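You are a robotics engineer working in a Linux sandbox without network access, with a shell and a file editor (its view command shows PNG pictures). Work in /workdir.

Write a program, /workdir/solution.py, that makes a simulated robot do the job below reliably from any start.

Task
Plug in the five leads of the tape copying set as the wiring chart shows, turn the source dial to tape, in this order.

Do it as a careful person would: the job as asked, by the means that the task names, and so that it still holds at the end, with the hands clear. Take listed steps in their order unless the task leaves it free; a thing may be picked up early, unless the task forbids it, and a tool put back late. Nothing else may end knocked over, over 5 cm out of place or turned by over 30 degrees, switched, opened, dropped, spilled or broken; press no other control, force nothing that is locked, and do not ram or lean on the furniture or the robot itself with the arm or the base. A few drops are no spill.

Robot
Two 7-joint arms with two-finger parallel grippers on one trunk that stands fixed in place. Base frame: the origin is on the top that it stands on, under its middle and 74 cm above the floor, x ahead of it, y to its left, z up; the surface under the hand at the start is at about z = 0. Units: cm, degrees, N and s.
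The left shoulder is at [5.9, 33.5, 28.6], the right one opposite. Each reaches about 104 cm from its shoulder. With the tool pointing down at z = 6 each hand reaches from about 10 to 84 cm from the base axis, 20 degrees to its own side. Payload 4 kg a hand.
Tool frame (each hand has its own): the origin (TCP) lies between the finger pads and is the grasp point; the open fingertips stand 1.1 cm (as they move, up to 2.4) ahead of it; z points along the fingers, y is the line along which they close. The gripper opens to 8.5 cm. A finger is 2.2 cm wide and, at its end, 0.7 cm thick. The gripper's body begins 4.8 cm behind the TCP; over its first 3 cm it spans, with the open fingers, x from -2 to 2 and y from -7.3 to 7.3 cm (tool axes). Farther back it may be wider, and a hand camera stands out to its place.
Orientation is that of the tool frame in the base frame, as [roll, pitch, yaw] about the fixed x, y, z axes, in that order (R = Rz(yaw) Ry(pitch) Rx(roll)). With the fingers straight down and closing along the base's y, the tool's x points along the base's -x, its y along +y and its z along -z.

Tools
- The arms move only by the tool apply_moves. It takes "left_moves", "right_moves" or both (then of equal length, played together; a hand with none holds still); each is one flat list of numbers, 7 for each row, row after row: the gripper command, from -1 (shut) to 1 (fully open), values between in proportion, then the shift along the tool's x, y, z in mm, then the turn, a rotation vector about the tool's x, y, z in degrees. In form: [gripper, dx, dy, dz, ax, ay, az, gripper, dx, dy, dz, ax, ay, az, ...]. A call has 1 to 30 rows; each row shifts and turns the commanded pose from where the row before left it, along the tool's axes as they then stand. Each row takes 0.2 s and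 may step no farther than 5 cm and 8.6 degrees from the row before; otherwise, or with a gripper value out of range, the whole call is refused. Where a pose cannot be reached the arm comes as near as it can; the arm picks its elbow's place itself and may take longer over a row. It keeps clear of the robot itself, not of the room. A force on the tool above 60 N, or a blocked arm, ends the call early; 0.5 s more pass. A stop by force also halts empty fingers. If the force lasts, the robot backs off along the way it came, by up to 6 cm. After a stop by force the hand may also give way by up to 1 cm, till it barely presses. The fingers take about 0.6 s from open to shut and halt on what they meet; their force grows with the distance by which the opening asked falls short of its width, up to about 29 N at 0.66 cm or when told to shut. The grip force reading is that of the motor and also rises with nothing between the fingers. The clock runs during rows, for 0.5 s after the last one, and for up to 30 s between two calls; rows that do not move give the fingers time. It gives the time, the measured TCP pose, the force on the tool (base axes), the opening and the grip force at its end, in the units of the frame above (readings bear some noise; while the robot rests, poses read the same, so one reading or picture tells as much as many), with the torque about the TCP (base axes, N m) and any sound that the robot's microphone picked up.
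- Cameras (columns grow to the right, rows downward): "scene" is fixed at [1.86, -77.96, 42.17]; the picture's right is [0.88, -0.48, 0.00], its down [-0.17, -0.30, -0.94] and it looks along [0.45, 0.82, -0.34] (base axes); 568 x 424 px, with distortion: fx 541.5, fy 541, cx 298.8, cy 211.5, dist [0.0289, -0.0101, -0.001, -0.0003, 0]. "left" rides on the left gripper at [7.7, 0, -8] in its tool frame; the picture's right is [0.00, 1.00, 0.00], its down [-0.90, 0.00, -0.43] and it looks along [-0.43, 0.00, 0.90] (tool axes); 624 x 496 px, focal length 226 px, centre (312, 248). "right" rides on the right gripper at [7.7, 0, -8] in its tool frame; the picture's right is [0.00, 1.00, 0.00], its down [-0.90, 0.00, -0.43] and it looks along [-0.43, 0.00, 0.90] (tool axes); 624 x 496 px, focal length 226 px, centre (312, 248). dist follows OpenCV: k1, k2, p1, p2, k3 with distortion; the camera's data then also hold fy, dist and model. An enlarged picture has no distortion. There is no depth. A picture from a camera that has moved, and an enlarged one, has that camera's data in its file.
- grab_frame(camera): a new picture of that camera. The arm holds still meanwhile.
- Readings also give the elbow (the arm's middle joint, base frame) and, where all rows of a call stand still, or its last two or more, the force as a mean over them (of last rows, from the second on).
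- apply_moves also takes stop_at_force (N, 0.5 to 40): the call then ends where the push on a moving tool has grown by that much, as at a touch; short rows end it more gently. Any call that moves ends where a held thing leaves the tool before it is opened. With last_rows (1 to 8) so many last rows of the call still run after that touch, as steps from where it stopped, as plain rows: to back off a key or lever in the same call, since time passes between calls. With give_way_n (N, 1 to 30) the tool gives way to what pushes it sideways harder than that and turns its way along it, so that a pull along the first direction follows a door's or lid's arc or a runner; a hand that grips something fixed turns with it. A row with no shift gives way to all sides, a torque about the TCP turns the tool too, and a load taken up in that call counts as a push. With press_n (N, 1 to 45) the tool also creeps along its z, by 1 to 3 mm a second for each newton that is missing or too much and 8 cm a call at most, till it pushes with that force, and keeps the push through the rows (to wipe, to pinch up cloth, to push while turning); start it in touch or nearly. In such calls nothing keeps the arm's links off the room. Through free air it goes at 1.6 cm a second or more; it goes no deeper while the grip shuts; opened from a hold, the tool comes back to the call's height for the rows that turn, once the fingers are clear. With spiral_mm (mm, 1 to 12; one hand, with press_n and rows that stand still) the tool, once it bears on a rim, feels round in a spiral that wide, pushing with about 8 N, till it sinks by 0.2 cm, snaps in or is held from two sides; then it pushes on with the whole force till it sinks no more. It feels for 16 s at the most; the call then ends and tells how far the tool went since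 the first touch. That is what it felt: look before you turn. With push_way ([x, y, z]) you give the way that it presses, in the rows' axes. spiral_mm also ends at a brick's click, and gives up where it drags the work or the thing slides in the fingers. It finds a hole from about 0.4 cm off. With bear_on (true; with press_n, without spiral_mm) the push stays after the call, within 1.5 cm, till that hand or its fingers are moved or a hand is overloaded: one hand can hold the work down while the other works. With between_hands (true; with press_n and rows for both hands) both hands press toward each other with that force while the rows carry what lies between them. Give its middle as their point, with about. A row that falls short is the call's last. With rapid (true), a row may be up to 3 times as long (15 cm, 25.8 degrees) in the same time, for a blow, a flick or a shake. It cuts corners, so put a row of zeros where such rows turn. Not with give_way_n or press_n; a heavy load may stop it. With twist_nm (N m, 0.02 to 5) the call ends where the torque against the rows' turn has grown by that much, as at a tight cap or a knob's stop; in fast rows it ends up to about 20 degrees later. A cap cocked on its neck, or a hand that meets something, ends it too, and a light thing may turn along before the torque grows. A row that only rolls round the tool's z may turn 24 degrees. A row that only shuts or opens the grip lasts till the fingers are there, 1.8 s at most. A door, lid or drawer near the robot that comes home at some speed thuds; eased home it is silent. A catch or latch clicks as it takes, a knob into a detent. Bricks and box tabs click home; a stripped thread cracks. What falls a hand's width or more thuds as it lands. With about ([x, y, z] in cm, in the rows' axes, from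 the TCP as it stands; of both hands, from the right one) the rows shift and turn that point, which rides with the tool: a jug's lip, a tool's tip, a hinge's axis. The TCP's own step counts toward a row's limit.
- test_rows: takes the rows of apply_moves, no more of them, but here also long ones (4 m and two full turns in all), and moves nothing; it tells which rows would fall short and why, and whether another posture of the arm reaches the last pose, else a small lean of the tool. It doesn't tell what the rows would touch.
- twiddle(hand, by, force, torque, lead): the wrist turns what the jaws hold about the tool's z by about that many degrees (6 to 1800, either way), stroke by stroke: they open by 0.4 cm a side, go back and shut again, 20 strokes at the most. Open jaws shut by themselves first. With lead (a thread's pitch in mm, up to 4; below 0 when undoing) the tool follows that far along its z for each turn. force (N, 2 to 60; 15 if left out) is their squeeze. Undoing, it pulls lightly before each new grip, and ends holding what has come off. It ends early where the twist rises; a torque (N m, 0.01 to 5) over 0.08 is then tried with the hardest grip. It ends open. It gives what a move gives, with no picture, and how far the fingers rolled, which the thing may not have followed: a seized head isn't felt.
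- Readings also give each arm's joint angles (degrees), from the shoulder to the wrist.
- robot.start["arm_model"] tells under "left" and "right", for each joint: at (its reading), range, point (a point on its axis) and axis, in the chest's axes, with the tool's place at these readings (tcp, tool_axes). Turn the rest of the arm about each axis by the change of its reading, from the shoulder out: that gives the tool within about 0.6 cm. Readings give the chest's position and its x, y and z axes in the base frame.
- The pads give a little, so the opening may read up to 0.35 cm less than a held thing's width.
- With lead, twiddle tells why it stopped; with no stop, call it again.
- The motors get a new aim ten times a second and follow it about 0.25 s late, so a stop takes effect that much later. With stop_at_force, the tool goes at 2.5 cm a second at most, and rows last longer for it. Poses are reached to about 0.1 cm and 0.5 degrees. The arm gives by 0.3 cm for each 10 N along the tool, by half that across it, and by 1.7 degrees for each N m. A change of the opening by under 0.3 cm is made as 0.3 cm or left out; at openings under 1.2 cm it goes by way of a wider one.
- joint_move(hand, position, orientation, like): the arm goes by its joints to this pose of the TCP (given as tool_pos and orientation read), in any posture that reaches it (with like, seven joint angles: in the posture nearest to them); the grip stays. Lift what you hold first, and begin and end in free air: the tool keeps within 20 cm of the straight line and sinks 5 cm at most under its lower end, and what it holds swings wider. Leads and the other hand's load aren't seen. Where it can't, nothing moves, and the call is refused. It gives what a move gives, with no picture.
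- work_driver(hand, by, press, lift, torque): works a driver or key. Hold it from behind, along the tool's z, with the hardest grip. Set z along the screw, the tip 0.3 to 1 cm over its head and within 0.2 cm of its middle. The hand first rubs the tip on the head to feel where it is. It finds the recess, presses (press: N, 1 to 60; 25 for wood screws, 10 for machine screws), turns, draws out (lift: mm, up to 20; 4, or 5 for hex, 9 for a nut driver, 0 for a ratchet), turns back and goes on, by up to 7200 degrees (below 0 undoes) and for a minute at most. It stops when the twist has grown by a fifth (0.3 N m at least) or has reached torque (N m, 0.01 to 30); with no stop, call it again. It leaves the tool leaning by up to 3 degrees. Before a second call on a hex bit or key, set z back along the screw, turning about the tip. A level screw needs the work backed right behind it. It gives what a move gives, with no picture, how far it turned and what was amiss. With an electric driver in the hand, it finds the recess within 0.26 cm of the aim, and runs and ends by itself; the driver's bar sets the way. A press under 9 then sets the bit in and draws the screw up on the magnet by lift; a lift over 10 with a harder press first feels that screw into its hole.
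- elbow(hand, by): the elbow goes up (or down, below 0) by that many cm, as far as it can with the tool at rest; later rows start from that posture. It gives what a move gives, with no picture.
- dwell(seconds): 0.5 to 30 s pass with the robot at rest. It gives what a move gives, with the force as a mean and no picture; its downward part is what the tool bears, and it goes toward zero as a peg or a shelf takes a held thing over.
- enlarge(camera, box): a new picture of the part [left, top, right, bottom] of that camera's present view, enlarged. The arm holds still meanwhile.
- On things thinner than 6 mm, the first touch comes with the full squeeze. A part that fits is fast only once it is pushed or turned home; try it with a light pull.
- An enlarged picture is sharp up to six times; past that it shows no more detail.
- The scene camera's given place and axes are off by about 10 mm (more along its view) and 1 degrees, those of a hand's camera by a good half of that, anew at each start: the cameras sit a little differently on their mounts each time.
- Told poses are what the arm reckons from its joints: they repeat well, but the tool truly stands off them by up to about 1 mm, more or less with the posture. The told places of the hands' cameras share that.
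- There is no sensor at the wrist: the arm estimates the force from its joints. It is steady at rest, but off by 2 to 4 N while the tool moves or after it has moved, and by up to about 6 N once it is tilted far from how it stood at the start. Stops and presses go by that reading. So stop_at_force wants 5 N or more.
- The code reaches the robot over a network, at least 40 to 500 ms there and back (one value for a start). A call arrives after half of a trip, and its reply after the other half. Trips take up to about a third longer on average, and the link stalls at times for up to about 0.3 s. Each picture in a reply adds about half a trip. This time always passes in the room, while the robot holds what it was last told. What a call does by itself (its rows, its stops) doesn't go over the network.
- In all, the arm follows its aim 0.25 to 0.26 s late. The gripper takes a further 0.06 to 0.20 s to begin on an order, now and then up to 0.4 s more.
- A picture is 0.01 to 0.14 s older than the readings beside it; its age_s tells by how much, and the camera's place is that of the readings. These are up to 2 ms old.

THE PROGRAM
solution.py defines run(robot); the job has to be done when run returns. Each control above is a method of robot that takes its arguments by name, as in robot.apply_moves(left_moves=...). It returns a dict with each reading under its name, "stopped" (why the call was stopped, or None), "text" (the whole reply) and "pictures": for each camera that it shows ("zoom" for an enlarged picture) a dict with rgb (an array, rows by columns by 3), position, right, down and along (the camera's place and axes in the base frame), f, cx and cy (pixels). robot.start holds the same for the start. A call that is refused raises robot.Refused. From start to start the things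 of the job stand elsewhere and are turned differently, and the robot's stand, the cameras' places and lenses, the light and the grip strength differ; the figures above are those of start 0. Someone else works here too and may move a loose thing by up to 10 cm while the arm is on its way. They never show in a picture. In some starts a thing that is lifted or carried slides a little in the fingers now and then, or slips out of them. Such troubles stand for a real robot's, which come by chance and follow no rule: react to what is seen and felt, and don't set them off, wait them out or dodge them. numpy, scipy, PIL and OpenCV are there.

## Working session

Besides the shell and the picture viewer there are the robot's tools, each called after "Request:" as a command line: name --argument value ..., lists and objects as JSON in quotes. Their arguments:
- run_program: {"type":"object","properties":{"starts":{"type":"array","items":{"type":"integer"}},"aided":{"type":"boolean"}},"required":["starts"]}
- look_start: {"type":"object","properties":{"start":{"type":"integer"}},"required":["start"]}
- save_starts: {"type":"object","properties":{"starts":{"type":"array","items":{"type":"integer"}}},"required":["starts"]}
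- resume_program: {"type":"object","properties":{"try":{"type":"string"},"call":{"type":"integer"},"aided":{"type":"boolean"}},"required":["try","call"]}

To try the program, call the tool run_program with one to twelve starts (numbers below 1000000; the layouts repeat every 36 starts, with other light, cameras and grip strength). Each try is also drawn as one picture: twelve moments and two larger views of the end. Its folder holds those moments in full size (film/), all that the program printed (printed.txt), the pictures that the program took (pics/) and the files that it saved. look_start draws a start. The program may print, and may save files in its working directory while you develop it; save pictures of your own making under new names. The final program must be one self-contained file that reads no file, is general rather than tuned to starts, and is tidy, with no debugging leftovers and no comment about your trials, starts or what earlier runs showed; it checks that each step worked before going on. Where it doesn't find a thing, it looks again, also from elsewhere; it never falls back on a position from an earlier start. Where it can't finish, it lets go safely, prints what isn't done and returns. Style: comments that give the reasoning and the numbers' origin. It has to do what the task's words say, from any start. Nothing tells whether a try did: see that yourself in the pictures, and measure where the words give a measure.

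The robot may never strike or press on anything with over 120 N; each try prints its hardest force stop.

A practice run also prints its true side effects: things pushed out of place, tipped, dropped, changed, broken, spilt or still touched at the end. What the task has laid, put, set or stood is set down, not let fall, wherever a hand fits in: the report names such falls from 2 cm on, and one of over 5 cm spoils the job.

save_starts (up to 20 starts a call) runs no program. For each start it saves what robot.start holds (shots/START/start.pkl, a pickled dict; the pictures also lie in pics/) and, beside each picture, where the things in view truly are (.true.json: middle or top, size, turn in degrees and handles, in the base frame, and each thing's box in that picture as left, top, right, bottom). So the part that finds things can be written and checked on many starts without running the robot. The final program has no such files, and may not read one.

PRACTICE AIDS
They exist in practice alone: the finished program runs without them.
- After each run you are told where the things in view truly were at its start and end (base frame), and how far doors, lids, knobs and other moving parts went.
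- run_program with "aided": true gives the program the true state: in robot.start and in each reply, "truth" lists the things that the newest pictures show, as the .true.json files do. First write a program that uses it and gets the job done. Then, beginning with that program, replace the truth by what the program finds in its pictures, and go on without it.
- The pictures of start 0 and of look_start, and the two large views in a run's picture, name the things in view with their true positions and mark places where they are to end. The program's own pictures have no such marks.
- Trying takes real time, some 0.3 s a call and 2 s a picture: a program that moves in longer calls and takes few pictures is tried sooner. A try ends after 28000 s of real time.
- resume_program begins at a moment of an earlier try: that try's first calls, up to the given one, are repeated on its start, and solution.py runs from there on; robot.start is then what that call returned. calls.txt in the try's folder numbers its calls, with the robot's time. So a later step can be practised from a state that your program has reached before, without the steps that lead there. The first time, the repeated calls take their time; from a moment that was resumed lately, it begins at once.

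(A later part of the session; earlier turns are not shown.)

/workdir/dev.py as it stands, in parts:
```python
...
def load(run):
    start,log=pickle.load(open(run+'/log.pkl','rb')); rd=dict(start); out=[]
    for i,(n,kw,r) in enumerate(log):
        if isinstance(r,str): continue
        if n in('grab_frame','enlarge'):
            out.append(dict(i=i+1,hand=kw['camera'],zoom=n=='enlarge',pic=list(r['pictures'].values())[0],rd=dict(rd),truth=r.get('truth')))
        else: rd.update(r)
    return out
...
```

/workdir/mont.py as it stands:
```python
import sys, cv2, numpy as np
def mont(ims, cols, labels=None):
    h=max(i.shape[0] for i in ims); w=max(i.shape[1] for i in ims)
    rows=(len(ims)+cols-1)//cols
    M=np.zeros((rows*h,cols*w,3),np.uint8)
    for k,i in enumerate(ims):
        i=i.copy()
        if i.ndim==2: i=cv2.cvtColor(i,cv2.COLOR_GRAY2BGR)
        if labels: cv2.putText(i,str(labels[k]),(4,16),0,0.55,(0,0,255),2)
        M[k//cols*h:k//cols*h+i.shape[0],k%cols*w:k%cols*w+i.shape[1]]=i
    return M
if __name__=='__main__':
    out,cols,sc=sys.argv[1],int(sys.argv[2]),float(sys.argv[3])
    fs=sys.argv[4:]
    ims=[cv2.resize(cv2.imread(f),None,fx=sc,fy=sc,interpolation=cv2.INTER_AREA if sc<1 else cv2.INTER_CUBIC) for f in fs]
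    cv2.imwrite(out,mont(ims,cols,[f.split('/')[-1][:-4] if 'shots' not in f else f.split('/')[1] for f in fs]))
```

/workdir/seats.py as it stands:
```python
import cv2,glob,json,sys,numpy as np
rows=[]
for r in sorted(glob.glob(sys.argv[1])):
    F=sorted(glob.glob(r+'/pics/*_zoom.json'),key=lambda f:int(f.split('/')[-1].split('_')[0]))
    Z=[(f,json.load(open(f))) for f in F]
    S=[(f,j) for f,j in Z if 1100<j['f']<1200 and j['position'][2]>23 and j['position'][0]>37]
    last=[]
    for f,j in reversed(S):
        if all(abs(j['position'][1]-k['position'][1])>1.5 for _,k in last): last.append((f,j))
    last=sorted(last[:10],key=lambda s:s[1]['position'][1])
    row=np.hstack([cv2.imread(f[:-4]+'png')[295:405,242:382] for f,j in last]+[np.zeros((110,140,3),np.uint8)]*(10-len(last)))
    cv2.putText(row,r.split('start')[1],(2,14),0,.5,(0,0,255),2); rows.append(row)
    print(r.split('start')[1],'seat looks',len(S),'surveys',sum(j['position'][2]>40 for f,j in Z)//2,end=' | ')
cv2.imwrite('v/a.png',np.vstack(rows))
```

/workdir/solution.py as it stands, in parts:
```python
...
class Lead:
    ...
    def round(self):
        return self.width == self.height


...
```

View /workdir/v/a.png

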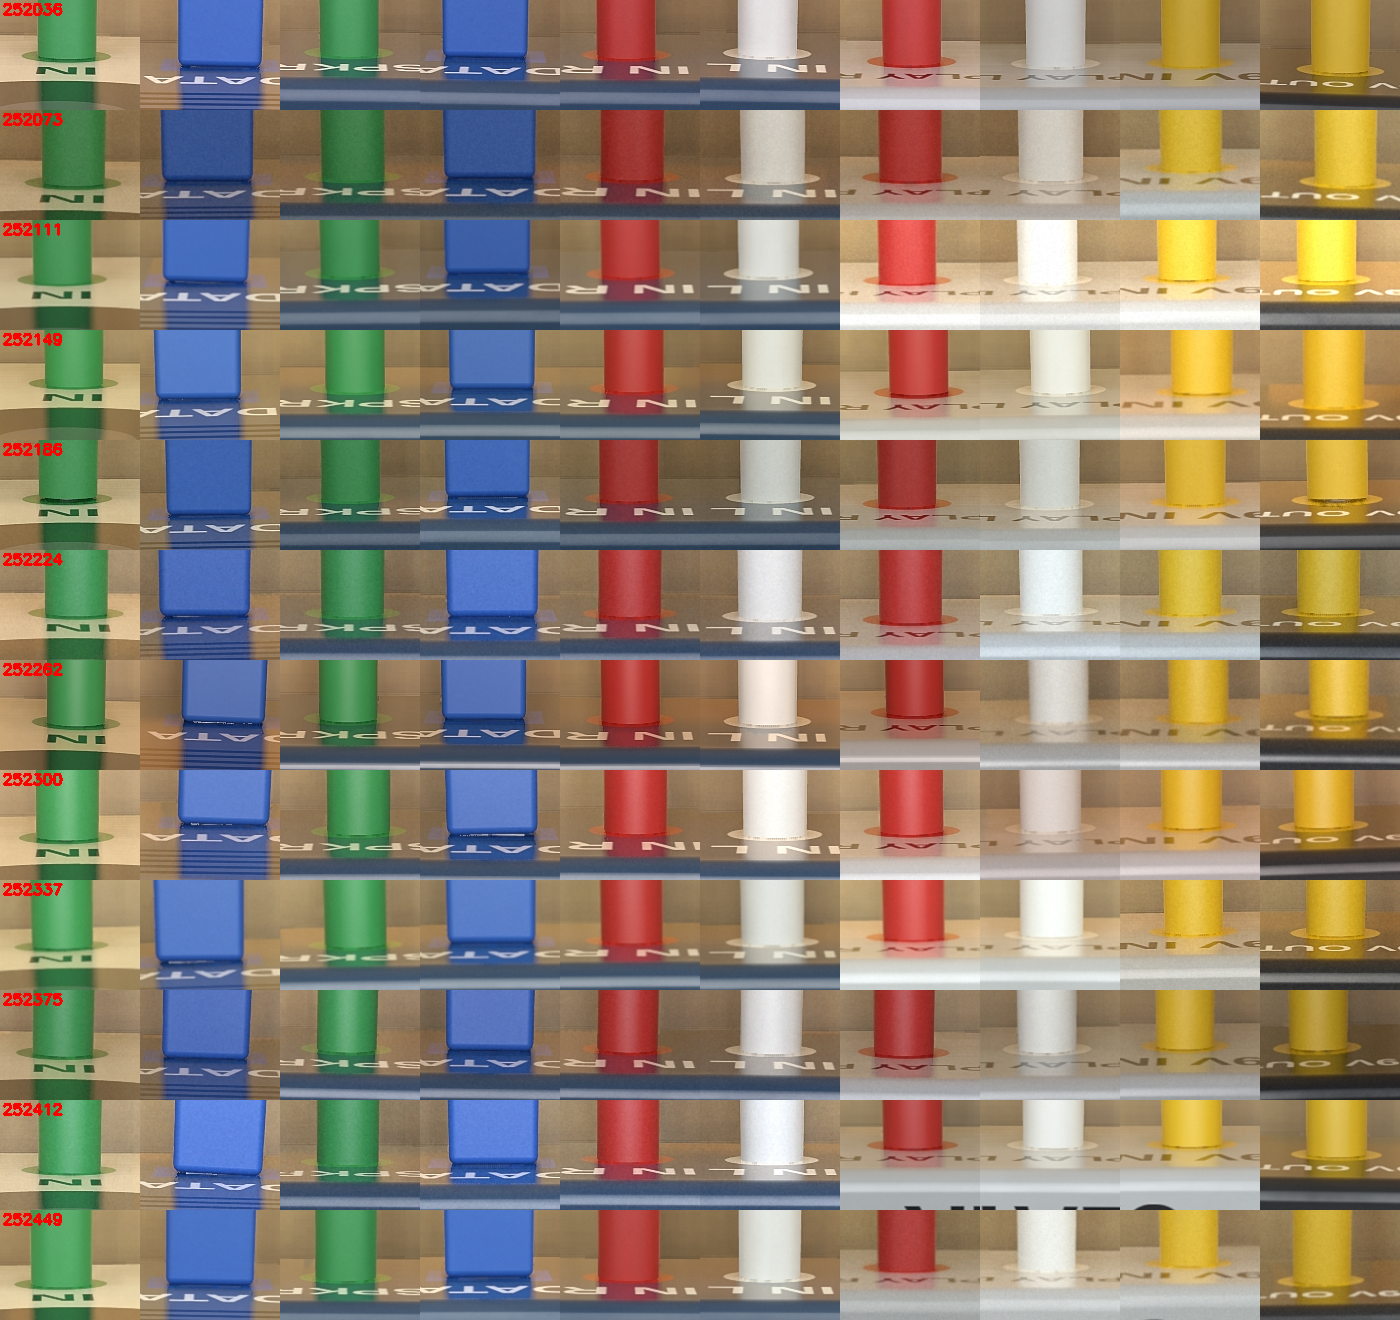

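View /workdir/runs/060_start252412/film.png

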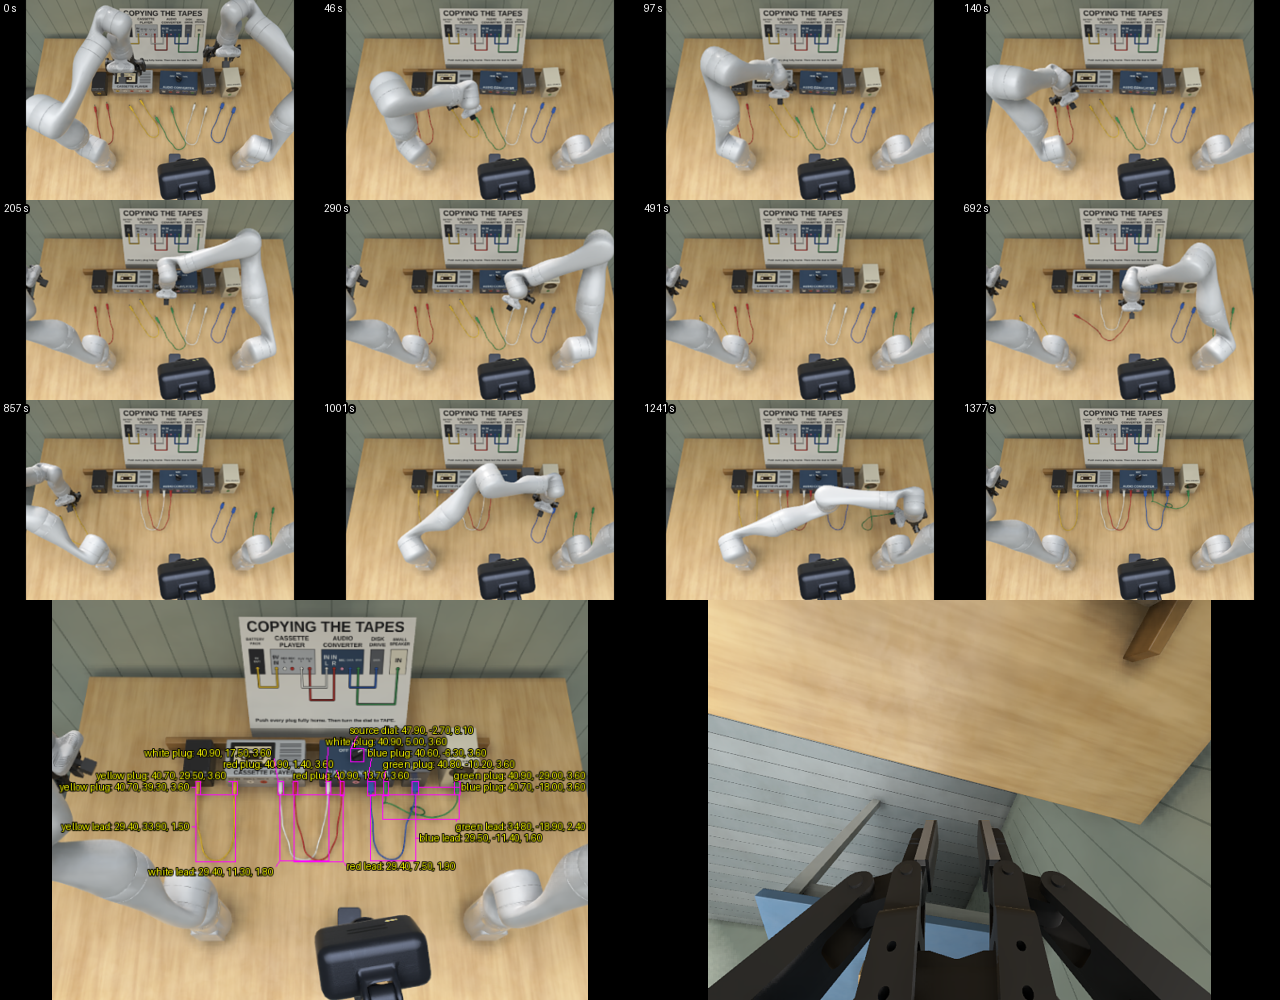

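Request:
run_program --starts '[288054,288092,288129,288166,288204,288241,288279,288316,288354,288392,288430,288467]'

```text
start 288054: the program ran to its end; ended at 1237 s after 731 calls; force stops 0; side effects: none; picture: runs/061_start288054/film.png
truly, at the start (base frame, cm): red lead middle [28.5, 35.0, 0.3]; red plug middle [40.8, 35.1, 0.6], turned -105.0 degrees; red plug middle [39.2, 28.9, 0.6], turned -105.0 degrees; yellow lead middle [27.8, 11.1, 0.3]; yellow plug middle [37.4, 18.4, 0.6], turned -68.0 degrees; yellow plug middle [39.8, 12.5, 0.6], turned -68.0 degrees; green lead middle [22.4, 2.4, 0.3]; green plug middle [34.5, 4.6, 0.6], turned -95.0 degrees; green plug middle [34.0, -1.8, 0.6], turned -95.0 degrees; white lead middle [24.1, -11.2, 0.3]; white plug middle [35.1, -5.7, 0.6], turned -79.0 degrees; white plug middle [36.3, -12.0, 0.6], turned -79.0 degrees; blue lead middle [25.3, -19.9, 0.3]; blue plug middle [37.2, -17.8, 0.5], turned -96.0 degrees; blue plug middle [36.5, -24.2, 0.5], turned -96.0 degrees; source dial middle [52.9, -2.0, 8.1], turned to 0.0 degrees (shut 0.0, open 120.0)
truly, at the end (base frame, cm): red lead middle [34.3, 7.9, 1.9]; red plug middle [45.9, 14.0, 3.6], turned -90.0 degrees; red plug middle [45.8, 2.2, 3.6], turned -91.0 degrees; yellow lead middle [34.5, 35.3, 1.4]; yellow plug middle [45.7, 41.6, 3.5], turned -89.0 degrees; yellow plug middle [45.7, 29.8, 3.6], turned -90.0 degrees; green lead middle [34.7, -18.4, 1.7]; green plug middle [45.5, -9.4, 3.6], turned -91.0 degrees; green plug middle [45.9, -27.7, 3.6], turned -91.0 degrees; white lead middle [34.3, 11.7, 1.8]; white plug middle [45.9, 17.8, 3.6], turned -90.0 degrees; white plug middle [45.9, 5.8, 3.6],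 turned -91.0 degrees; blue lead middle [34.3, -11.6, 1.8]; blue plug middle [45.4, -5.5, 3.6], turned -91.0 degrees; blue plug middle [45.7, -17.9, 3.6], turned -91.0 degrees; source dial middle [52.8, -2.0, 8.1], turned to 120.0 degrees (shut 0.0, open 120.0)
truly, parts that move: source dial turns from 0 (shut) to 120 (open) degrees: 0 at the start, 0 to 120 on the way, 120 at the end
All five leads are plugged in and the dial is at TAPE.

start 288092: the program ran to its end; ended at 1276 s after 750 calls; force stops 0; side effects: none; picture: runs/061_start288092/film.png
truly, at the start (base frame, cm): red lead middle [27.5, 28.4, 0.3]; red plug middle [38.9, 32.9, 0.6], turned -84.0 degrees; red plug middle [39.6, 26.6, 0.6], turned -84.0 degrees; yellow lead middle [28.8, 13.1, 0.3]; yellow plug middle [38.3, 20.6, 0.6], turned -67.0 degrees; yellow plug middle [40.8, 14.8, 0.6], turned -67.0 degrees; green lead middle [23.8, -0.1, 0.3]; green plug middle [34.1, 6.0, 0.6], turned -73.0 degrees; green plug middle [36.3, 0.7, 0.6], turned -77.0 degrees; white lead middle [24.0, -4.7, 0.5]; white plug middle [37.2, -7.7, 0.6], turned -112.0 degrees; white plug middle [31.5, -13.0, 0.6], turned -113.0 degrees; blue lead middle [26.2, -30.6, 0.3]; blue plug middle [34.7, -21.9, 0.5], turned -60.0 degrees; blue plug middle [37.9, -27.5, 0.5], turned -60.0 degrees; source dial middle [52.2, -1.8, 8.1], turned to 0.0 degrees (shut 0.0, open 120.0)
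truly, at the end (base frame, cm): red lead middle [34.3, 8.0, 1.9]; red plug middle [45.9, 14.1, 3.6], turned -90.0 degrees; red plug middle [45.9, 2.1, 3.6], turned -90.0 degrees; yellow lead middle [34.4, 33.6, 1.5]; yellow plug middle [45.7, 38.4, 3.6], turned -90.0 degrees; yellow plug middle [45.7, 29.9, 3.6], turned -90.0 degrees; green lead middle [35.0, -18.8, 1.8]; green plug middle [45.9, -9.5, 3.6], turned -90.0 degrees; green plug middle [45.9, -28.5, 3.6], turned -90.0 degrees; white lead middle [34.4, 11.7, 1.8]; white plug middle [45.9, 17.9, 3.6], turned -90.0 degrees; white plug middle [45.9, 5.7, 3.6], turned -90.0 degrees; blue lead middle [34.5, -12.3, 1.8]; blue plug middle [45.7, -5.6, 3.6], turned -89.0 degrees; blue plug middle [45.7, -19.2, 3.6], turned -91.0 degrees; source dial middle [53.0, -1.9, 8.1], turned to 120.0 degrees (shut 0.0, open 120.0)
truly, parts that move: source dial turns from 0 (shut) to 120 (open) degrees: 0 at the start, 0 to 120 on the way, 120 at the end
All five leads are plugged in and the dial is at TAPE.

start 288129: the program ran to its end; ended at 1334 s after 765 calls; force stops 0; side effects: none; picture: runs/061_start288129/film.png
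truly, at the start (base frame, cm): red lead middle [27.5, 42.6, 0.3]; red plug middle [39.7, 43.1, 0.6], turned -103.0 degrees; red plug middle [38.3, 36.9, 0.6], turned -103.0 degrees; yellow lead middle [24.7, 15.7, 0.3]; yellow plug middle [33.9, 23.5, 0.6], turned -65.0 degrees; yellow plug middle [36.6, 17.7, 0.6], turned -65.0 degrees; green lead middle [24.5, 1.7, 0.3]; green plug middle [33.2, 10.3, 0.6], turned -60.0 degrees; green plug middle [36.4, 4.8, 0.6], turned -60.0 degrees; white lead middle [26.1, -8.1, 0.3]; white plug middle [35.5, -0.8, 0.6], turned -69.0 degrees; white plug middle [38.7, -6.5, 0.6], turned -69.0 degrees; blue lead middle [25.2, -12.5, 0.5]; blue plug middle [36.9, -16.2, 0.5], turned -125.0 degrees; blue plug middle [33.0, -21.3, 0.5], turned -122.0 degrees; source dial middle [50.9, 2.7, 8.1], turned to 0.0 degrees (shut 0.0, open 120.0)
truly, at the end (base frame, cm): red lead middle [34.3, 12.6, 1.9]; red plug middle [45.9, 18.7, 3.6], turned -90.0 degrees; red plug middle [45.9, 6.9, 3.6], turned -90.0 degrees; yellow lead middle [34.4, 37.9, 1.6]; yellow plug middle [45.7, 42.5, 3.6], turned -89.0 degrees; yellow plug middle [45.7, 34.5, 3.6], turned -90.0 degrees; green lead middle [34.9, -13.6, 1.7]; green plug middle [45.8, -4.7, 3.6], turned -90.0 degrees; green plug middle [45.9, -23.0, 3.6], turned -91.0 degrees; white lead middle [34.4, 16.6, 1.8]; white plug middle [45.9, 22.5, 3.6], turned -90.0 degrees; white plug middle [45.9, 10.5, 3.6], turned -90.0 degrees; blue lead middle [34.4, -6.6, 1.8]; blue plug middle [45.6, -0.8, 3.6], turned -90.0 degrees; blue plug middle [45.7, -12.6, 3.6], turned -90.0 degrees; source dial middle [52.9, 2.9, 8.1], turned to 120.0 degrees (shut 0.0, open 120.0)
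truly, parts that move: source dial turns from 0 (shut) to 120 (open) degrees: 0 at the start, 0 to 120 on the way, 120 at the end
All five leads are plugged in and the dial is at TAPE.

start 288166: the program ran to its end; ended at 1326 s after 796 calls; force stops 0; side effects: none; picture: runs/061_start288166/film.png
truly, at the start (base frame, cm): red lead middle [25.8, 42.8, 0.3]; red plug middle [37.7, 45.8, 0.6], turned -91.0 degrees; red plug middle [37.6, 39.4, 0.6], turned -91.0 degrees; yellow lead middle [24.4, 17.5, 0.3]; yellow plug middle [32.9, 26.0, 0.6], turned -60.0 degrees; yellow plug middle [36.1, 20.5, 0.6], turned -60.0 degrees; green lead middle [26.7, 7.6, 0.3]; green plug middle [39.0, 9.6, 0.6], turned -97.0 degrees; green plug middle [38.1, 3.2, 0.6], turned -97.0 degrees; white lead middle [24.2, -5.1, 0.3]; white plug middle [35.9, -1.4, 0.6], turned -87.0 degrees; white plug middle [36.3, -7.8, 0.6], turned -87.0 degrees; blue lead middle [24.8, -19.6, 0.3]; blue plug middle [36.6, -17.2, 0.5], turned -94.0 degrees; blue plug middle [36.1, -23.6, 0.5], turned -94.0 degrees; source dial middle [51.2, 3.0, 8.1], turned to 0.0 degrees (shut 0.0, open 120.0)
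truly, at the end (base frame, cm): red lead middle [34.3, 13.2, 1.9]; red plug middle [45.9, 19.6, 3.6], turned -90.0 degrees; red plug middle [45.9, 7.2, 3.6], turned -90.0 degrees; yellow lead middle [34.4, 39.1, 1.6]; yellow plug middle [45.7, 43.7, 3.6], turned -90.0 degrees; yellow plug middle [45.7, 35.4, 3.6], turned -90.0 degrees; green lead middle [35.6, -15.8, 1.7]; green plug middle [45.9, -4.4, 3.6], turned -90.0 degrees; green plug middle [45.9, -27.6, 3.6], turned -91.0 degrees; white lead middle [34.4, 17.2, 1.8]; white plug middle [45.9, 23.4, 3.6], turned -90.0 degrees; white plug middle [45.9, 10.8, 3.6], turned -90.0 degrees; blue lead middle [34.4, -6.7, 1.7]; blue plug middle [45.7, -0.5, 3.6], turned -90.0 degrees; blue plug middle [45.7, -13.2, 3.6], turned -90.0 degrees; source dial middle [53.0, 3.2, 8.1], turned to 120.0 degrees (shut 0.0, open 120.0)
truly, parts that move: source dial turns from 0 (shut) to 120 (open) degrees: 0 at the start, 0 to 120 on the way, 120 at the end
All five leads are plugged in and the dial is at TAPE.

start 288204: the program ran to its end; ended at 1386 s after 761 calls; force stops 0; side effects: none; picture: runs/061_start288204/film.png
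truly, at the start (base frame, cm): red lead middle [30.2, 21.2, 0.3]; red plug middle [38.3, 30.7, 0.6], turned -54.0 degrees; red plug middle [41.6, 25.1, 0.6], turned -58.0 degrees; yellow lead middle [28.7, 11.5, 0.3]; yellow plug middle [39.3, 16.5, 0.6], turned -77.0 degrees; yellow plug middle [41.0, 10.4, 0.6], turned -84.0 degrees; green lead middle [23.0, -5.2, 0.3]; green plug middle [34.9, -1.8, 0.6], turned -89.0 degrees; green plug middle [35.0, -8.2, 0.6], turned -89.0 degrees; white lead middle [26.3, -15.6, 0.3]; white plug middle [38.6, -15.5, 0.6], turned -105.0 degrees; white plug middle [37.0, -21.7, 0.6], turned -105.0 degrees; blue lead middle [27.9, -33.3, 0.3]; blue plug middle [38.1, -26.8, 0.5], turned -73.0 degrees; blue plug middle [39.9, -32.9, 0.5], turned -73.0 degrees; source dial middle [51.7, -6.6, 8.1], turned to 0.0 degrees (shut 0.0, open 120.0)
truly, at the end (base frame, cm): red lead middle [34.3, 2.9, 1.9]; red plug middle [45.9, 8.7, 3.6], turned -90.0 degrees; red plug middle [45.9, -2.5, 3.6], turned -91.0 degrees; yellow lead middle [34.4, 28.4, 1.4]; yellow plug middle [45.7, 33.0, 3.5], turned -92.0 degrees; yellow plug middle [45.7, 24.5, 3.6], turned -90.0 degrees; green lead middle [34.9, -23.1, 1.7]; green plug middle [45.8, -14.1, 3.6], turned -90.0 degrees; green plug middle [45.9, -32.7, 3.6], turned -90.0 degrees; white lead middle [34.3, 7.0, 1.8]; white plug middle [45.9, 12.5, 3.6], turned -90.0 degrees; white plug middle [45.9, 1.1, 3.6], turned -91.0 degrees; blue lead middle [34.4, -16.2, 1.7]; blue plug middle [45.6, -10.2, 3.6], turned -90.0 degrees; blue plug middle [45.7, -22.3, 3.6], turned -90.0 degrees; source dial middle [52.9, -6.5, 8.1], turned to 120.0 degrees (shut 0.0, open 120.0)
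truly, parts that move: source dial turns from 0 (shut) to 120 (open) degrees: 0 at the start, 0 to 120 on the way, 120 at the end
All five leads are plugged in and the dial is at TAPE.

start 288241: the program ran to its end; ended at 1218 s after 754 calls; force stops 0; side effects: none; picture: runs/061_start288241/film.png
truly, at the start (base frame, cm): red lead middle [25.5, 27.4, 0.4]; red plug middle [37.2, 31.6, 0.6], turned -82.0 degrees; red plug middle [37.5, 26.2, 0.6], turned -85.0 degrees; yellow lead middle [28.4, 19.4, 0.3]; yellow plug middle [40.4, 17.1, 0.6], turned -109.0 degrees; yellow plug middle [37.4, 11.6, 0.6], turned -119.0 degrees; green lead middle [26.7, -1.2, 0.3]; green plug middle [38.9, 0.1, 0.6], turned -99.0 degrees; green plug middle [37.9, -6.2, 0.6], turned -99.0 degrees; white lead middle [26.9, -14.2, 0.3]; white plug middle [38.6, -10.3, 0.6], turned -87.0 degrees; white plug middle [38.9, -16.7, 0.6], turned -87.0 degrees; blue lead middle [19.9, -25.0, 0.3]; blue plug middle [31.6, -22.2, 0.5], turned -92.0 degrees; blue plug middle [31.4, -28.6, 0.5], turned -92.0 degrees; source dial middle [51.1, -6.3, 8.1], turned to 0.0 degrees (shut 0.0, open 120.0)
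truly, at the end (base frame, cm): red lead middle [34.3, 3.1, 1.9]; red plug middle [45.9, 8.7, 3.6], turned -90.0 degrees; red plug middle [45.9, -2.2, 3.6], turned -90.0 degrees; yellow lead middle [34.4, 27.9, 1.5]; yellow plug middle [45.7, 32.4, 3.5], turned -89.0 degrees; yellow plug middle [45.7, 24.5, 3.6], turned -90.0 degrees; green lead middle [35.2, -24.0, 1.7]; green plug middle [45.8, -13.8, 3.6], turned -90.0 degrees; green plug middle [45.9, -34.7, 3.6], turned -90.0 degrees; white lead middle [34.3, 7.2, 1.8]; white plug middle [45.9, 12.5, 3.6], turned -90.0 degrees; white plug middle [45.9, 1.4, 3.6], turned -90.0 degrees; blue lead middle [34.4, -16.4, 1.7]; blue plug middle [45.6, -9.9, 3.6], turned -90.0 degrees; blue plug middle [45.7, -23.0, 3.6], turned -90.0 degrees; source dial middle [52.9, -6.2, 8.1], turned to 120.0 degrees (shut 0.0, open 120.0)
truly, parts that move: source dial turns from 0 (shut) to 120 (open) degrees: 0 at the start, 0 to 120 on the way, 120 at the end
All five leads are plugged in and the dial is at TAPE.

start 288279: the program ran to its end; ended at 1370 s after 715 calls; force stops 0; side effects: none; picture: runs/061_start288279/film.png
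truly, at the start (base frame, cm): red lead middle [28.8, 27.4, 0.3]; red plug middle [41.1, 28.3, 0.6], turned -101.0 degrees; red plug middle [39.9, 22.0, 0.6], turned -101.0 degrees; yellow lead middle [26.8, 11.1, 0.3]; yellow plug middle [38.6, 13.6, 0.6], turned -94.0 degrees; yellow plug middle [38.2, 7.2, 0.6], turned -94.0 degrees; green lead middle [24.9, -12.6, 0.3]; green plug middle [35.1, -5.6, 0.6], turned -70.0 degrees; green plug middle [37.2, -11.7, 0.6], turned -69.0 degrees; white lead middle [23.2, -19.9, 0.4]; white plug middle [35.2, -17.9, 0.6], turned -91.0 degrees; white plug middle [34.9, -21.0, 0.6], turned -89.0 degrees; blue lead middle [25.8, -24.9, 0.3]; blue plug middle [37.2, -27.9, 0.5], turned -118.0 degrees; blue plug middle [34.6, -33.4, 0.5], turned -120.0 degrees; source dial middle [52.9, -12.0, 8.1], turned to 0.0 degrees (shut 0.0, open 120.0)
truly, at the end (base frame, cm): red lead middle [34.3, -2.5, 1.9]; red plug middle [45.9, 3.0, 3.6], turned -90.0 degrees; red plug middle [45.9, -8.0, 3.6], turned -90.0 degrees; yellow lead middle [34.4, 22.7, 1.5]; yellow plug middle [45.7, 27.7, 3.6], turned -90.0 degrees; yellow plug middle [45.7, 18.8, 3.6], turned -90.0 degrees; green lead middle [34.9, -28.4, 1.7]; green plug middle [45.8, -19.6, 3.6], turned -90.0 degrees; green plug middle [45.9, -37.8, 3.6], turned -90.0 degrees; white lead middle [34.3, 1.3, 1.8]; white plug middle [45.9, 6.8, 3.6], turned -90.0 degrees; white plug middle [45.9, -4.4, 3.6], turned -90.0 degrees; blue lead middle [34.4, -22.1, 1.8]; blue plug middle [45.6, -15.7, 3.6], turned -90.0 degrees; blue plug middle [45.7, -28.9, 3.6], turned -92.0 degrees; source dial middle [52.9, -12.0, 8.1], turned to 120.0 degrees (shut 0.0, open 120.0)
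truly, parts that move: source dial turns from 0 (shut) to 120 (open) degrees: 0 at the start, 0 to 120 on the way, 120 at the end
All five leads are plugged in and the dial is at TAPE.

start 288316: the program ran to its end; ended at 1248 s after 805 calls; force stops 0; side effects: none; picture: runs/061_start288316/film.png
truly, at the start (base frame, cm): red lead middle [28.0, 21.4, 0.4]; red plug middle [37.4, 29.0, 0.6], turned -69.0 degrees; red plug middle [40.3, 23.2, 0.6], turned -66.0 degrees; yellow lead middle [24.2, 16.6, 0.3]; yellow plug middle [35.8, 12.3, 0.6], turned -123.0 degrees; yellow plug middle [31.5, 7.3, 0.6], turned -125.0 degrees; green lead middle [24.8, -0.6, 0.3]; green plug middle [36.9, 1.7, 0.6], turned -94.0 degrees; green plug middle [36.4, -4.7, 0.6], turned -94.0 degrees; white lead middle [23.2, -15.3, 0.3]; white plug middle [35.0, -11.8, 0.6], turned -88.0 degrees; white plug middle [35.2, -18.2, 0.6], turned -88.0 degrees; blue lead middle [21.6, -28.8, 0.3]; blue plug middle [32.2, -23.2, 0.5], turned -78.0 degrees; blue plug middle [33.6, -29.5, 0.5], turned -78.0 degrees; source dial middle [52.9, -7.0, 8.1], turned to 0.0 degrees (shut 0.0, open 120.0)
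truly, at the end (base frame, cm): red lead middle [35.5, 2.3, 2.3]; red plug middle [45.9, 8.5, 3.6], turned 90.0 degrees; red plug middle [45.9, -3.0, 3.6], turned 89.0 degrees; yellow lead middle [34.4, 28.3, 1.4]; yellow plug middle [45.7, 33.0, 3.5], turned -92.0 degrees; yellow plug middle [45.7, 24.3, 3.6], turned -90.0 degrees; green lead middle [34.8, -23.1, 1.7]; green plug middle [45.9, -14.6, 3.6], turned -90.0 degrees; green plug middle [45.9, -32.2, 3.6], turned -89.0 degrees; white lead middle [34.3, 6.5, 1.8]; white plug middle [45.9, 12.3, 3.6], turned -90.0 degrees; white plug middle [45.9, 0.6, 3.6], turned -90.0 degrees; blue lead middle [34.4, -16.8, 1.8]; blue plug middle [45.6, -10.8, 3.6], turned -90.0 degrees; blue plug middle [45.7, -23.1, 3.6], turned -90.0 degrees; source dial middle [53.0, -7.1, 8.1], turned to 120.0 degrees (shut 0.0, open 120.0)
truly, parts that move: source dial turns from 0 (shut) to 120 (open) degrees: 0 at the start, 0 to 120 on the way, 120 at the end
All five leads are plugged in and the dial is at TAPE.

start 288354: the program ran to its end; ended at 1554 s after 777 calls; force stops 0; side effects: none; picture: runs/061_start288354/film.png
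truly, at the start (base frame, cm): red lead middle [24.8, 23.9, 0.3]; red plug middle [35.3, 30.1, 0.6], turned -74.0 degrees; red plug middle [37.1, 24.0, 0.6], turned -74.0 degrees; yellow lead middle [26.0, 11.0, 0.3]; yellow plug middle [37.0, 16.1, 0.6], turned -80.0 degrees; yellow plug middle [38.0, 9.8, 0.6], turned -80.0 degrees; green lead middle [25.4, -1.9, 0.3]; green plug middle [37.4, -4.7, 0.6], turned -118.0 degrees; green plug middle [34.4, -10.3, 0.6], turned -118.0 degrees; white lead middle [27.5, -22.0, 0.2]; white plug middle [38.3, -17.4, 0.6], turned -74.0 degrees; white plug middle [40.0, -23.5, 0.6], turned -74.0 degrees; blue lead middle [25.0, -35.3, 0.3]; blue plug middle [32.9, -26.2, 0.5], turned -57.0 degrees; blue plug middle [36.4, -31.5, 0.5], turned -57.0 degrees; source dial middle [52.1, -12.4, 8.1], turned to 0.0 degrees (shut 0.0, open 120.0)
truly, at the end (base frame, cm): red lead middle [34.3, -2.6, 1.9]; red plug middle [45.9, 3.3, 3.6], turned -90.0 degrees; red plug middle [45.9, -8.1, 3.6], turned -90.0 degrees; yellow lead middle [34.4, 22.9, 1.5]; yellow plug middle [45.7, 27.4, 3.6], turned -91.0 degrees; yellow plug middle [45.7, 19.1, 3.6], turned -90.0 degrees; green lead middle [35.2, -29.9, 1.7]; green plug middle [45.8, -19.7, 3.6], turned -90.0 degrees; green plug middle [45.9, -40.5, 3.6], turned -90.0 degrees; white lead middle [34.5, 2.6, 1.8]; white plug middle [45.9, 7.1, 3.6], turned -90.0 degrees; white plug middle [45.9, -4.5, 3.6], turned -90.0 degrees; blue lead middle [34.4, -22.2, 1.7]; blue plug middle [45.6, -15.8, 3.6], turned -90.0 degrees; blue plug middle [45.7, -28.7, 3.6], turned -90.0 degrees; source dial middle [52.9, -12.2, 8.1], turned to 120.0 degrees (shut 0.0, open 120.0)
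truly, parts that move: source dial turns from 0 (shut) to 120 (open) degrees: 0 at the start, 0 to 120 on the way, 120 at the end
All five leads are plugged in and the dial is at TAPE.

start 288392: the program ran to its end; ended at 1989 s after 1275 calls; force stops 0; side effects: none; picture: runs/061_start288392/film.png
truly, at the start (base frame, cm): red lead middle [9.5, 16.4, 0.3]; red plug middle [20.2, 22.8, 0.6], turned -67.0 degrees; red plug middle [20.0, 20.5, 0.6], turned -55.0 degrees; yellow lead middle [19.4, 9.8, 0.3]; yellow plug middle [31.2, 12.1, 0.6], turned -96.0 degrees; yellow plug middle [30.9, 5.7, 0.6], turned -95.0 degrees; green lead middle [18.4, -4.2, 0.5]; green plug middle [29.0, -0.6, 0.6], turned 116.0 degrees; green plug middle [29.5, -8.6, 0.6], turned 66.0 degrees; white lead middle [19.8, -18.5, 0.3]; white plug middle [32.2, -18.9, 0.6], turned -99.0 degrees; white plug middle [30.2, -24.9, 0.6], turned -109.0 degrees; blue lead middle [22.3, -39.0, 0.3]; blue plug middle [32.8, -33.1, 0.5], turned -76.0 degrees; blue plug middle [34.3, -39.3, 0.5], turned -76.0 degrees; source dial middle [47.2, -11.4, 8.1], turned to 0.0 degrees (shut 0.0, open 120.0)
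truly, at the end (base frame, cm): red lead middle [29.3, -2.2, 1.9]; red plug middle [40.9, 3.5, 3.6], turned -90.0 degrees; red plug middle [40.9, -7.4, 3.6], turned -90.0 degrees; yellow lead middle [29.4, 23.4, 1.6]; yellow plug middle [40.7, 28.4, 3.6], turned -90.0 degrees; yellow plug middle [40.7, 19.3, 3.6], turned -90.0 degrees; green lead middle [31.8, -28.3, 2.3]; green plug middle [40.9, -19.0, 3.6], turned 90.0 degrees; green plug middle [40.9, -37.5, 3.6], turned 91.0 degrees; white lead middle [29.3, 2.1, 1.8]; white plug middle [40.9, 7.3, 3.6], turned -90.0 degrees; white plug middle [40.9, -3.8, 3.6], turned -90.0 degrees; blue lead middle [29.5, -21.8, 1.7]; blue plug middle [40.7, -15.1, 3.6], turned -90.0 degrees; blue plug middle [40.7, -28.4, 3.6], turned -91.0 degrees; source dial middle [48.0, -11.4, 8.1], turned to 120.0 degrees (shut 0.0, open 120.0)
truly, parts that move: source dial turns from 0 (shut) to 120 (open) degrees: 0 at the start, 0 to 120 on the way, 120 at the end
All five leads are plugged in and the dial is at TAPE.

start 288430: the program ran to its end; ended at 1598 s after 798 calls; force stops 0; side effects: none; picture: runs/061_start288430/film.png
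truly, at the start (base frame, cm): red lead middle [26.2, 22.1, 0.3]; red plug middle [35.5, 30.2, 0.6], turned -64.0 degrees; red plug middle [38.3, 24.4, 0.6], turned -64.0 degrees; yellow lead middle [22.1, 12.7, 0.3]; yellow plug middle [34.1, 12.2, 0.6], turned -108.0 degrees; yellow plug middle [32.2, 6.1, 0.6], turned -108.0 degrees; green lead middle [26.0, 4.3, 0.2]; green plug middle [38.6, 2.5, 0.6], turned -123.0 degrees; green plug middle [35.1, -2.9, 0.6], turned -123.0 degrees; white lead middle [25.6, -11.7, 0.3]; white plug middle [37.8, -10.7, 0.6], turned -100.0 degrees; white plug middle [36.7, -17.0, 0.6], turned -100.0 degrees; blue lead middle [22.2, -34.3, 0.3]; blue plug middle [30.8, -25.8, 0.5], turned -61.0 degrees; blue plug middle [33.9, -31.4, 0.5], turned -61.0 degrees; source dial middle [51.8, -6.7, 8.1], turned to 0.0 degrees (shut 0.0, open 120.0)
truly, at the end (base frame, cm): red lead middle [34.4, 3.3, 1.9]; red plug middle [45.9, 9.6, 3.6], turned -90.0 degrees; red plug middle [45.9, -2.6, 3.6], turned -90.0 degrees; yellow lead middle [34.5, 31.2, 1.6]; yellow plug middle [45.7, 37.7, 3.6], turned -90.0 degrees; yellow plug middle [45.7, 25.4, 3.6], turned -90.0 degrees; green lead middle [35.2, -25.2, 1.8]; green plug middle [45.9, -14.2, 3.6], turned -90.0 degrees; green plug middle [45.9, -34.8, 3.6], turned -90.0 degrees; white lead middle [34.4, 7.2, 1.8]; white plug middle [45.9, 13.4, 3.6], turned -90.0 degrees; white plug middle [45.9, 1.0, 3.6], turned -90.0 degrees; blue lead middle [34.5, -16.9, 1.7]; blue plug middle [45.6, -10.3, 3.6], turned -90.0 degrees; blue plug middle [45.7, -23.7, 3.6], turned -91.0 degrees; source dial middle [53.0, -6.7, 8.1], turned to 120.0 degrees (shut 0.0, open 120.0)
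truly, parts that move: source dial turns from 0 (shut) to 120 (open) degrees: 0 at the start, 0 to 120 on the way, 120 at the end
All five leads are plugged in and the dial is at TAPE.

start 288467: the program ran to its end; ended at 1426 s after 789 calls; force stops 0; side effects: none; picture: runs/061_start288467/film.png
truly, at the start (base frame, cm): red lead middle [15.9, 22.6, 0.3]; red plug middle [28.0, 21.4, 0.6], turned -111.0 degrees; red plug middle [25.8, 15.2, 0.6], turned -113.0 degrees; yellow lead middle [25.7, 15.0, 0.3]; yellow plug middle [37.7, 14.5, 0.6], turned -108.0 degrees; yellow plug middle [35.8, 8.4, 0.6], turned -108.0 degrees; green lead middle [23.1, -6.5, 0.3]; green plug middle [33.4, 1.4, 0.6], turned -62.0 degrees; green plug middle [34.2, -4.1, 0.6], turned -61.0 degrees; white lead middle [27.6, -13.9, 0.4]; white plug middle [39.8, -12.1, 0.6], turned -89.0 degrees; white plug middle [39.0, -18.2, 0.6], turned -99.0 degrees; blue lead middle [23.9, -21.7, 0.3]; blue plug middle [35.3, -25.8, 0.5], turned -126.0 degrees; blue plug middle [31.6, -31.0, 0.5], turned -126.0 degrees; source dial middle [50.9, -7.0, 8.1], turned to 0.0 degrees (shut 0.0, open 120.0)
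truly, at the end (base frame, cm): red lead middle [34.4, 2.8, 1.7]; red plug middle [45.9, 9.1, 3.6], turned -90.0 degrees; red plug middle [45.9, -2.8, 3.6], turned -90.0 degrees; yellow lead middle [34.5, 30.3, 1.5]; yellow plug middle [45.7, 36.5, 3.5], turned -89.0 degrees; yellow plug middle [45.7, 24.9, 3.6], turned -90.0 degrees; green lead middle [35.0, -23.7, 1.8]; green plug middle [45.9, -14.4, 3.6], turned -90.0 degrees; green plug middle [45.9, -33.2, 3.6], turned -90.0 degrees; white lead middle [35.6, 7.1, 2.1]; white plug middle [45.9, 12.9, 3.6], turned 90.0 degrees; white plug middle [45.9, 0.8, 3.6], turned 89.0 degrees; blue lead middle [34.4, -16.8, 1.7]; blue plug middle [45.7, -10.6, 3.6], turned -90.0 degrees; blue plug middle [45.7, -23.2, 3.6], turned -91.0 degrees; source dial middle [53.0, -6.8, 8.1], turned to 120.0 degrees (shut 0.0, open 120.0)
truly, parts that move: source dial turns from 0 (shut) to 120 (open) degrees: 0 at the start, 0 to 120 on the way, 120 at the end
All five leads are plugged in and the dial is at TAPE.
```

```bash
cd /workdir && cmp solution.py runs/061_start288392/solution.py && echo same && python3 seats.py 'runs/061_*' && echo && python3 - <<'E'
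import cv2,glob,json,numpy as np
from mont import mont
r='runs/061_start288392'
F=sorted(glob.glob(r+'/pics/*_zoom.json'),key=lambda f:int(f.split('/')[-1].split('_')[0]))
Z=[(f,json.load(open(f))) for f in F]
S=[(f,j) for f,j in Z if j['position'][2]>40]
print(len(S)//2,[(f.split('/')[-1].split('_')[0],round(j['position'][1])) for f,j in S[::2]])
pairs=list(zip(S[::2],S[1::2]))[:16]
ims=[cv2.resize(np.hstack([cv2.imread(b[0][:-4]+'png'),cv2.imread(a[0][:-4]+'png')])[::-1,::-1],None,fx=.28,fy=.28,interpolation=cv2.INTER_AREA) for a,b in pairs]
cv2.imwrite('v/b.png',mont(ims,4,[a[0].split('/')[-1].split('_')[0] for a,b in pairs]))
E
```

```text
same
288054 seat looks 10 surveys 14 | 288092 seat looks 10 surveys 14 | 288129 seat looks 10 surveys 16 | 288166 seat looks 11 surveys 16 | 288204 seat looks 10 surveys 15 | 288241 seat looks 10 surveys 15 | 288279 seat looks 10 surveys 14 | 288316 seat looks 11 surveys 16 | 288354 seat looks 10 surveys 14 | 288392 seat looks 10 surveys 21 | 288430 seat looks 10 surveys 15 | 288467 seat looks 10 surveys 17 | 
21 [('223', -5), ('227', -5), ('255', -22), ('261', 9), ('292', -22), ('338', -22), ('382', 22), ('458', 22), ('527', 40), ('567', 40), ('587', 27), ('633', -36), ('681', -36), ('729', -40), ('772', -40), ('855', -37), ('938', -37), ('1021', -37), ('1105', -37), ('1188', -37), ('1238', -23)]
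```

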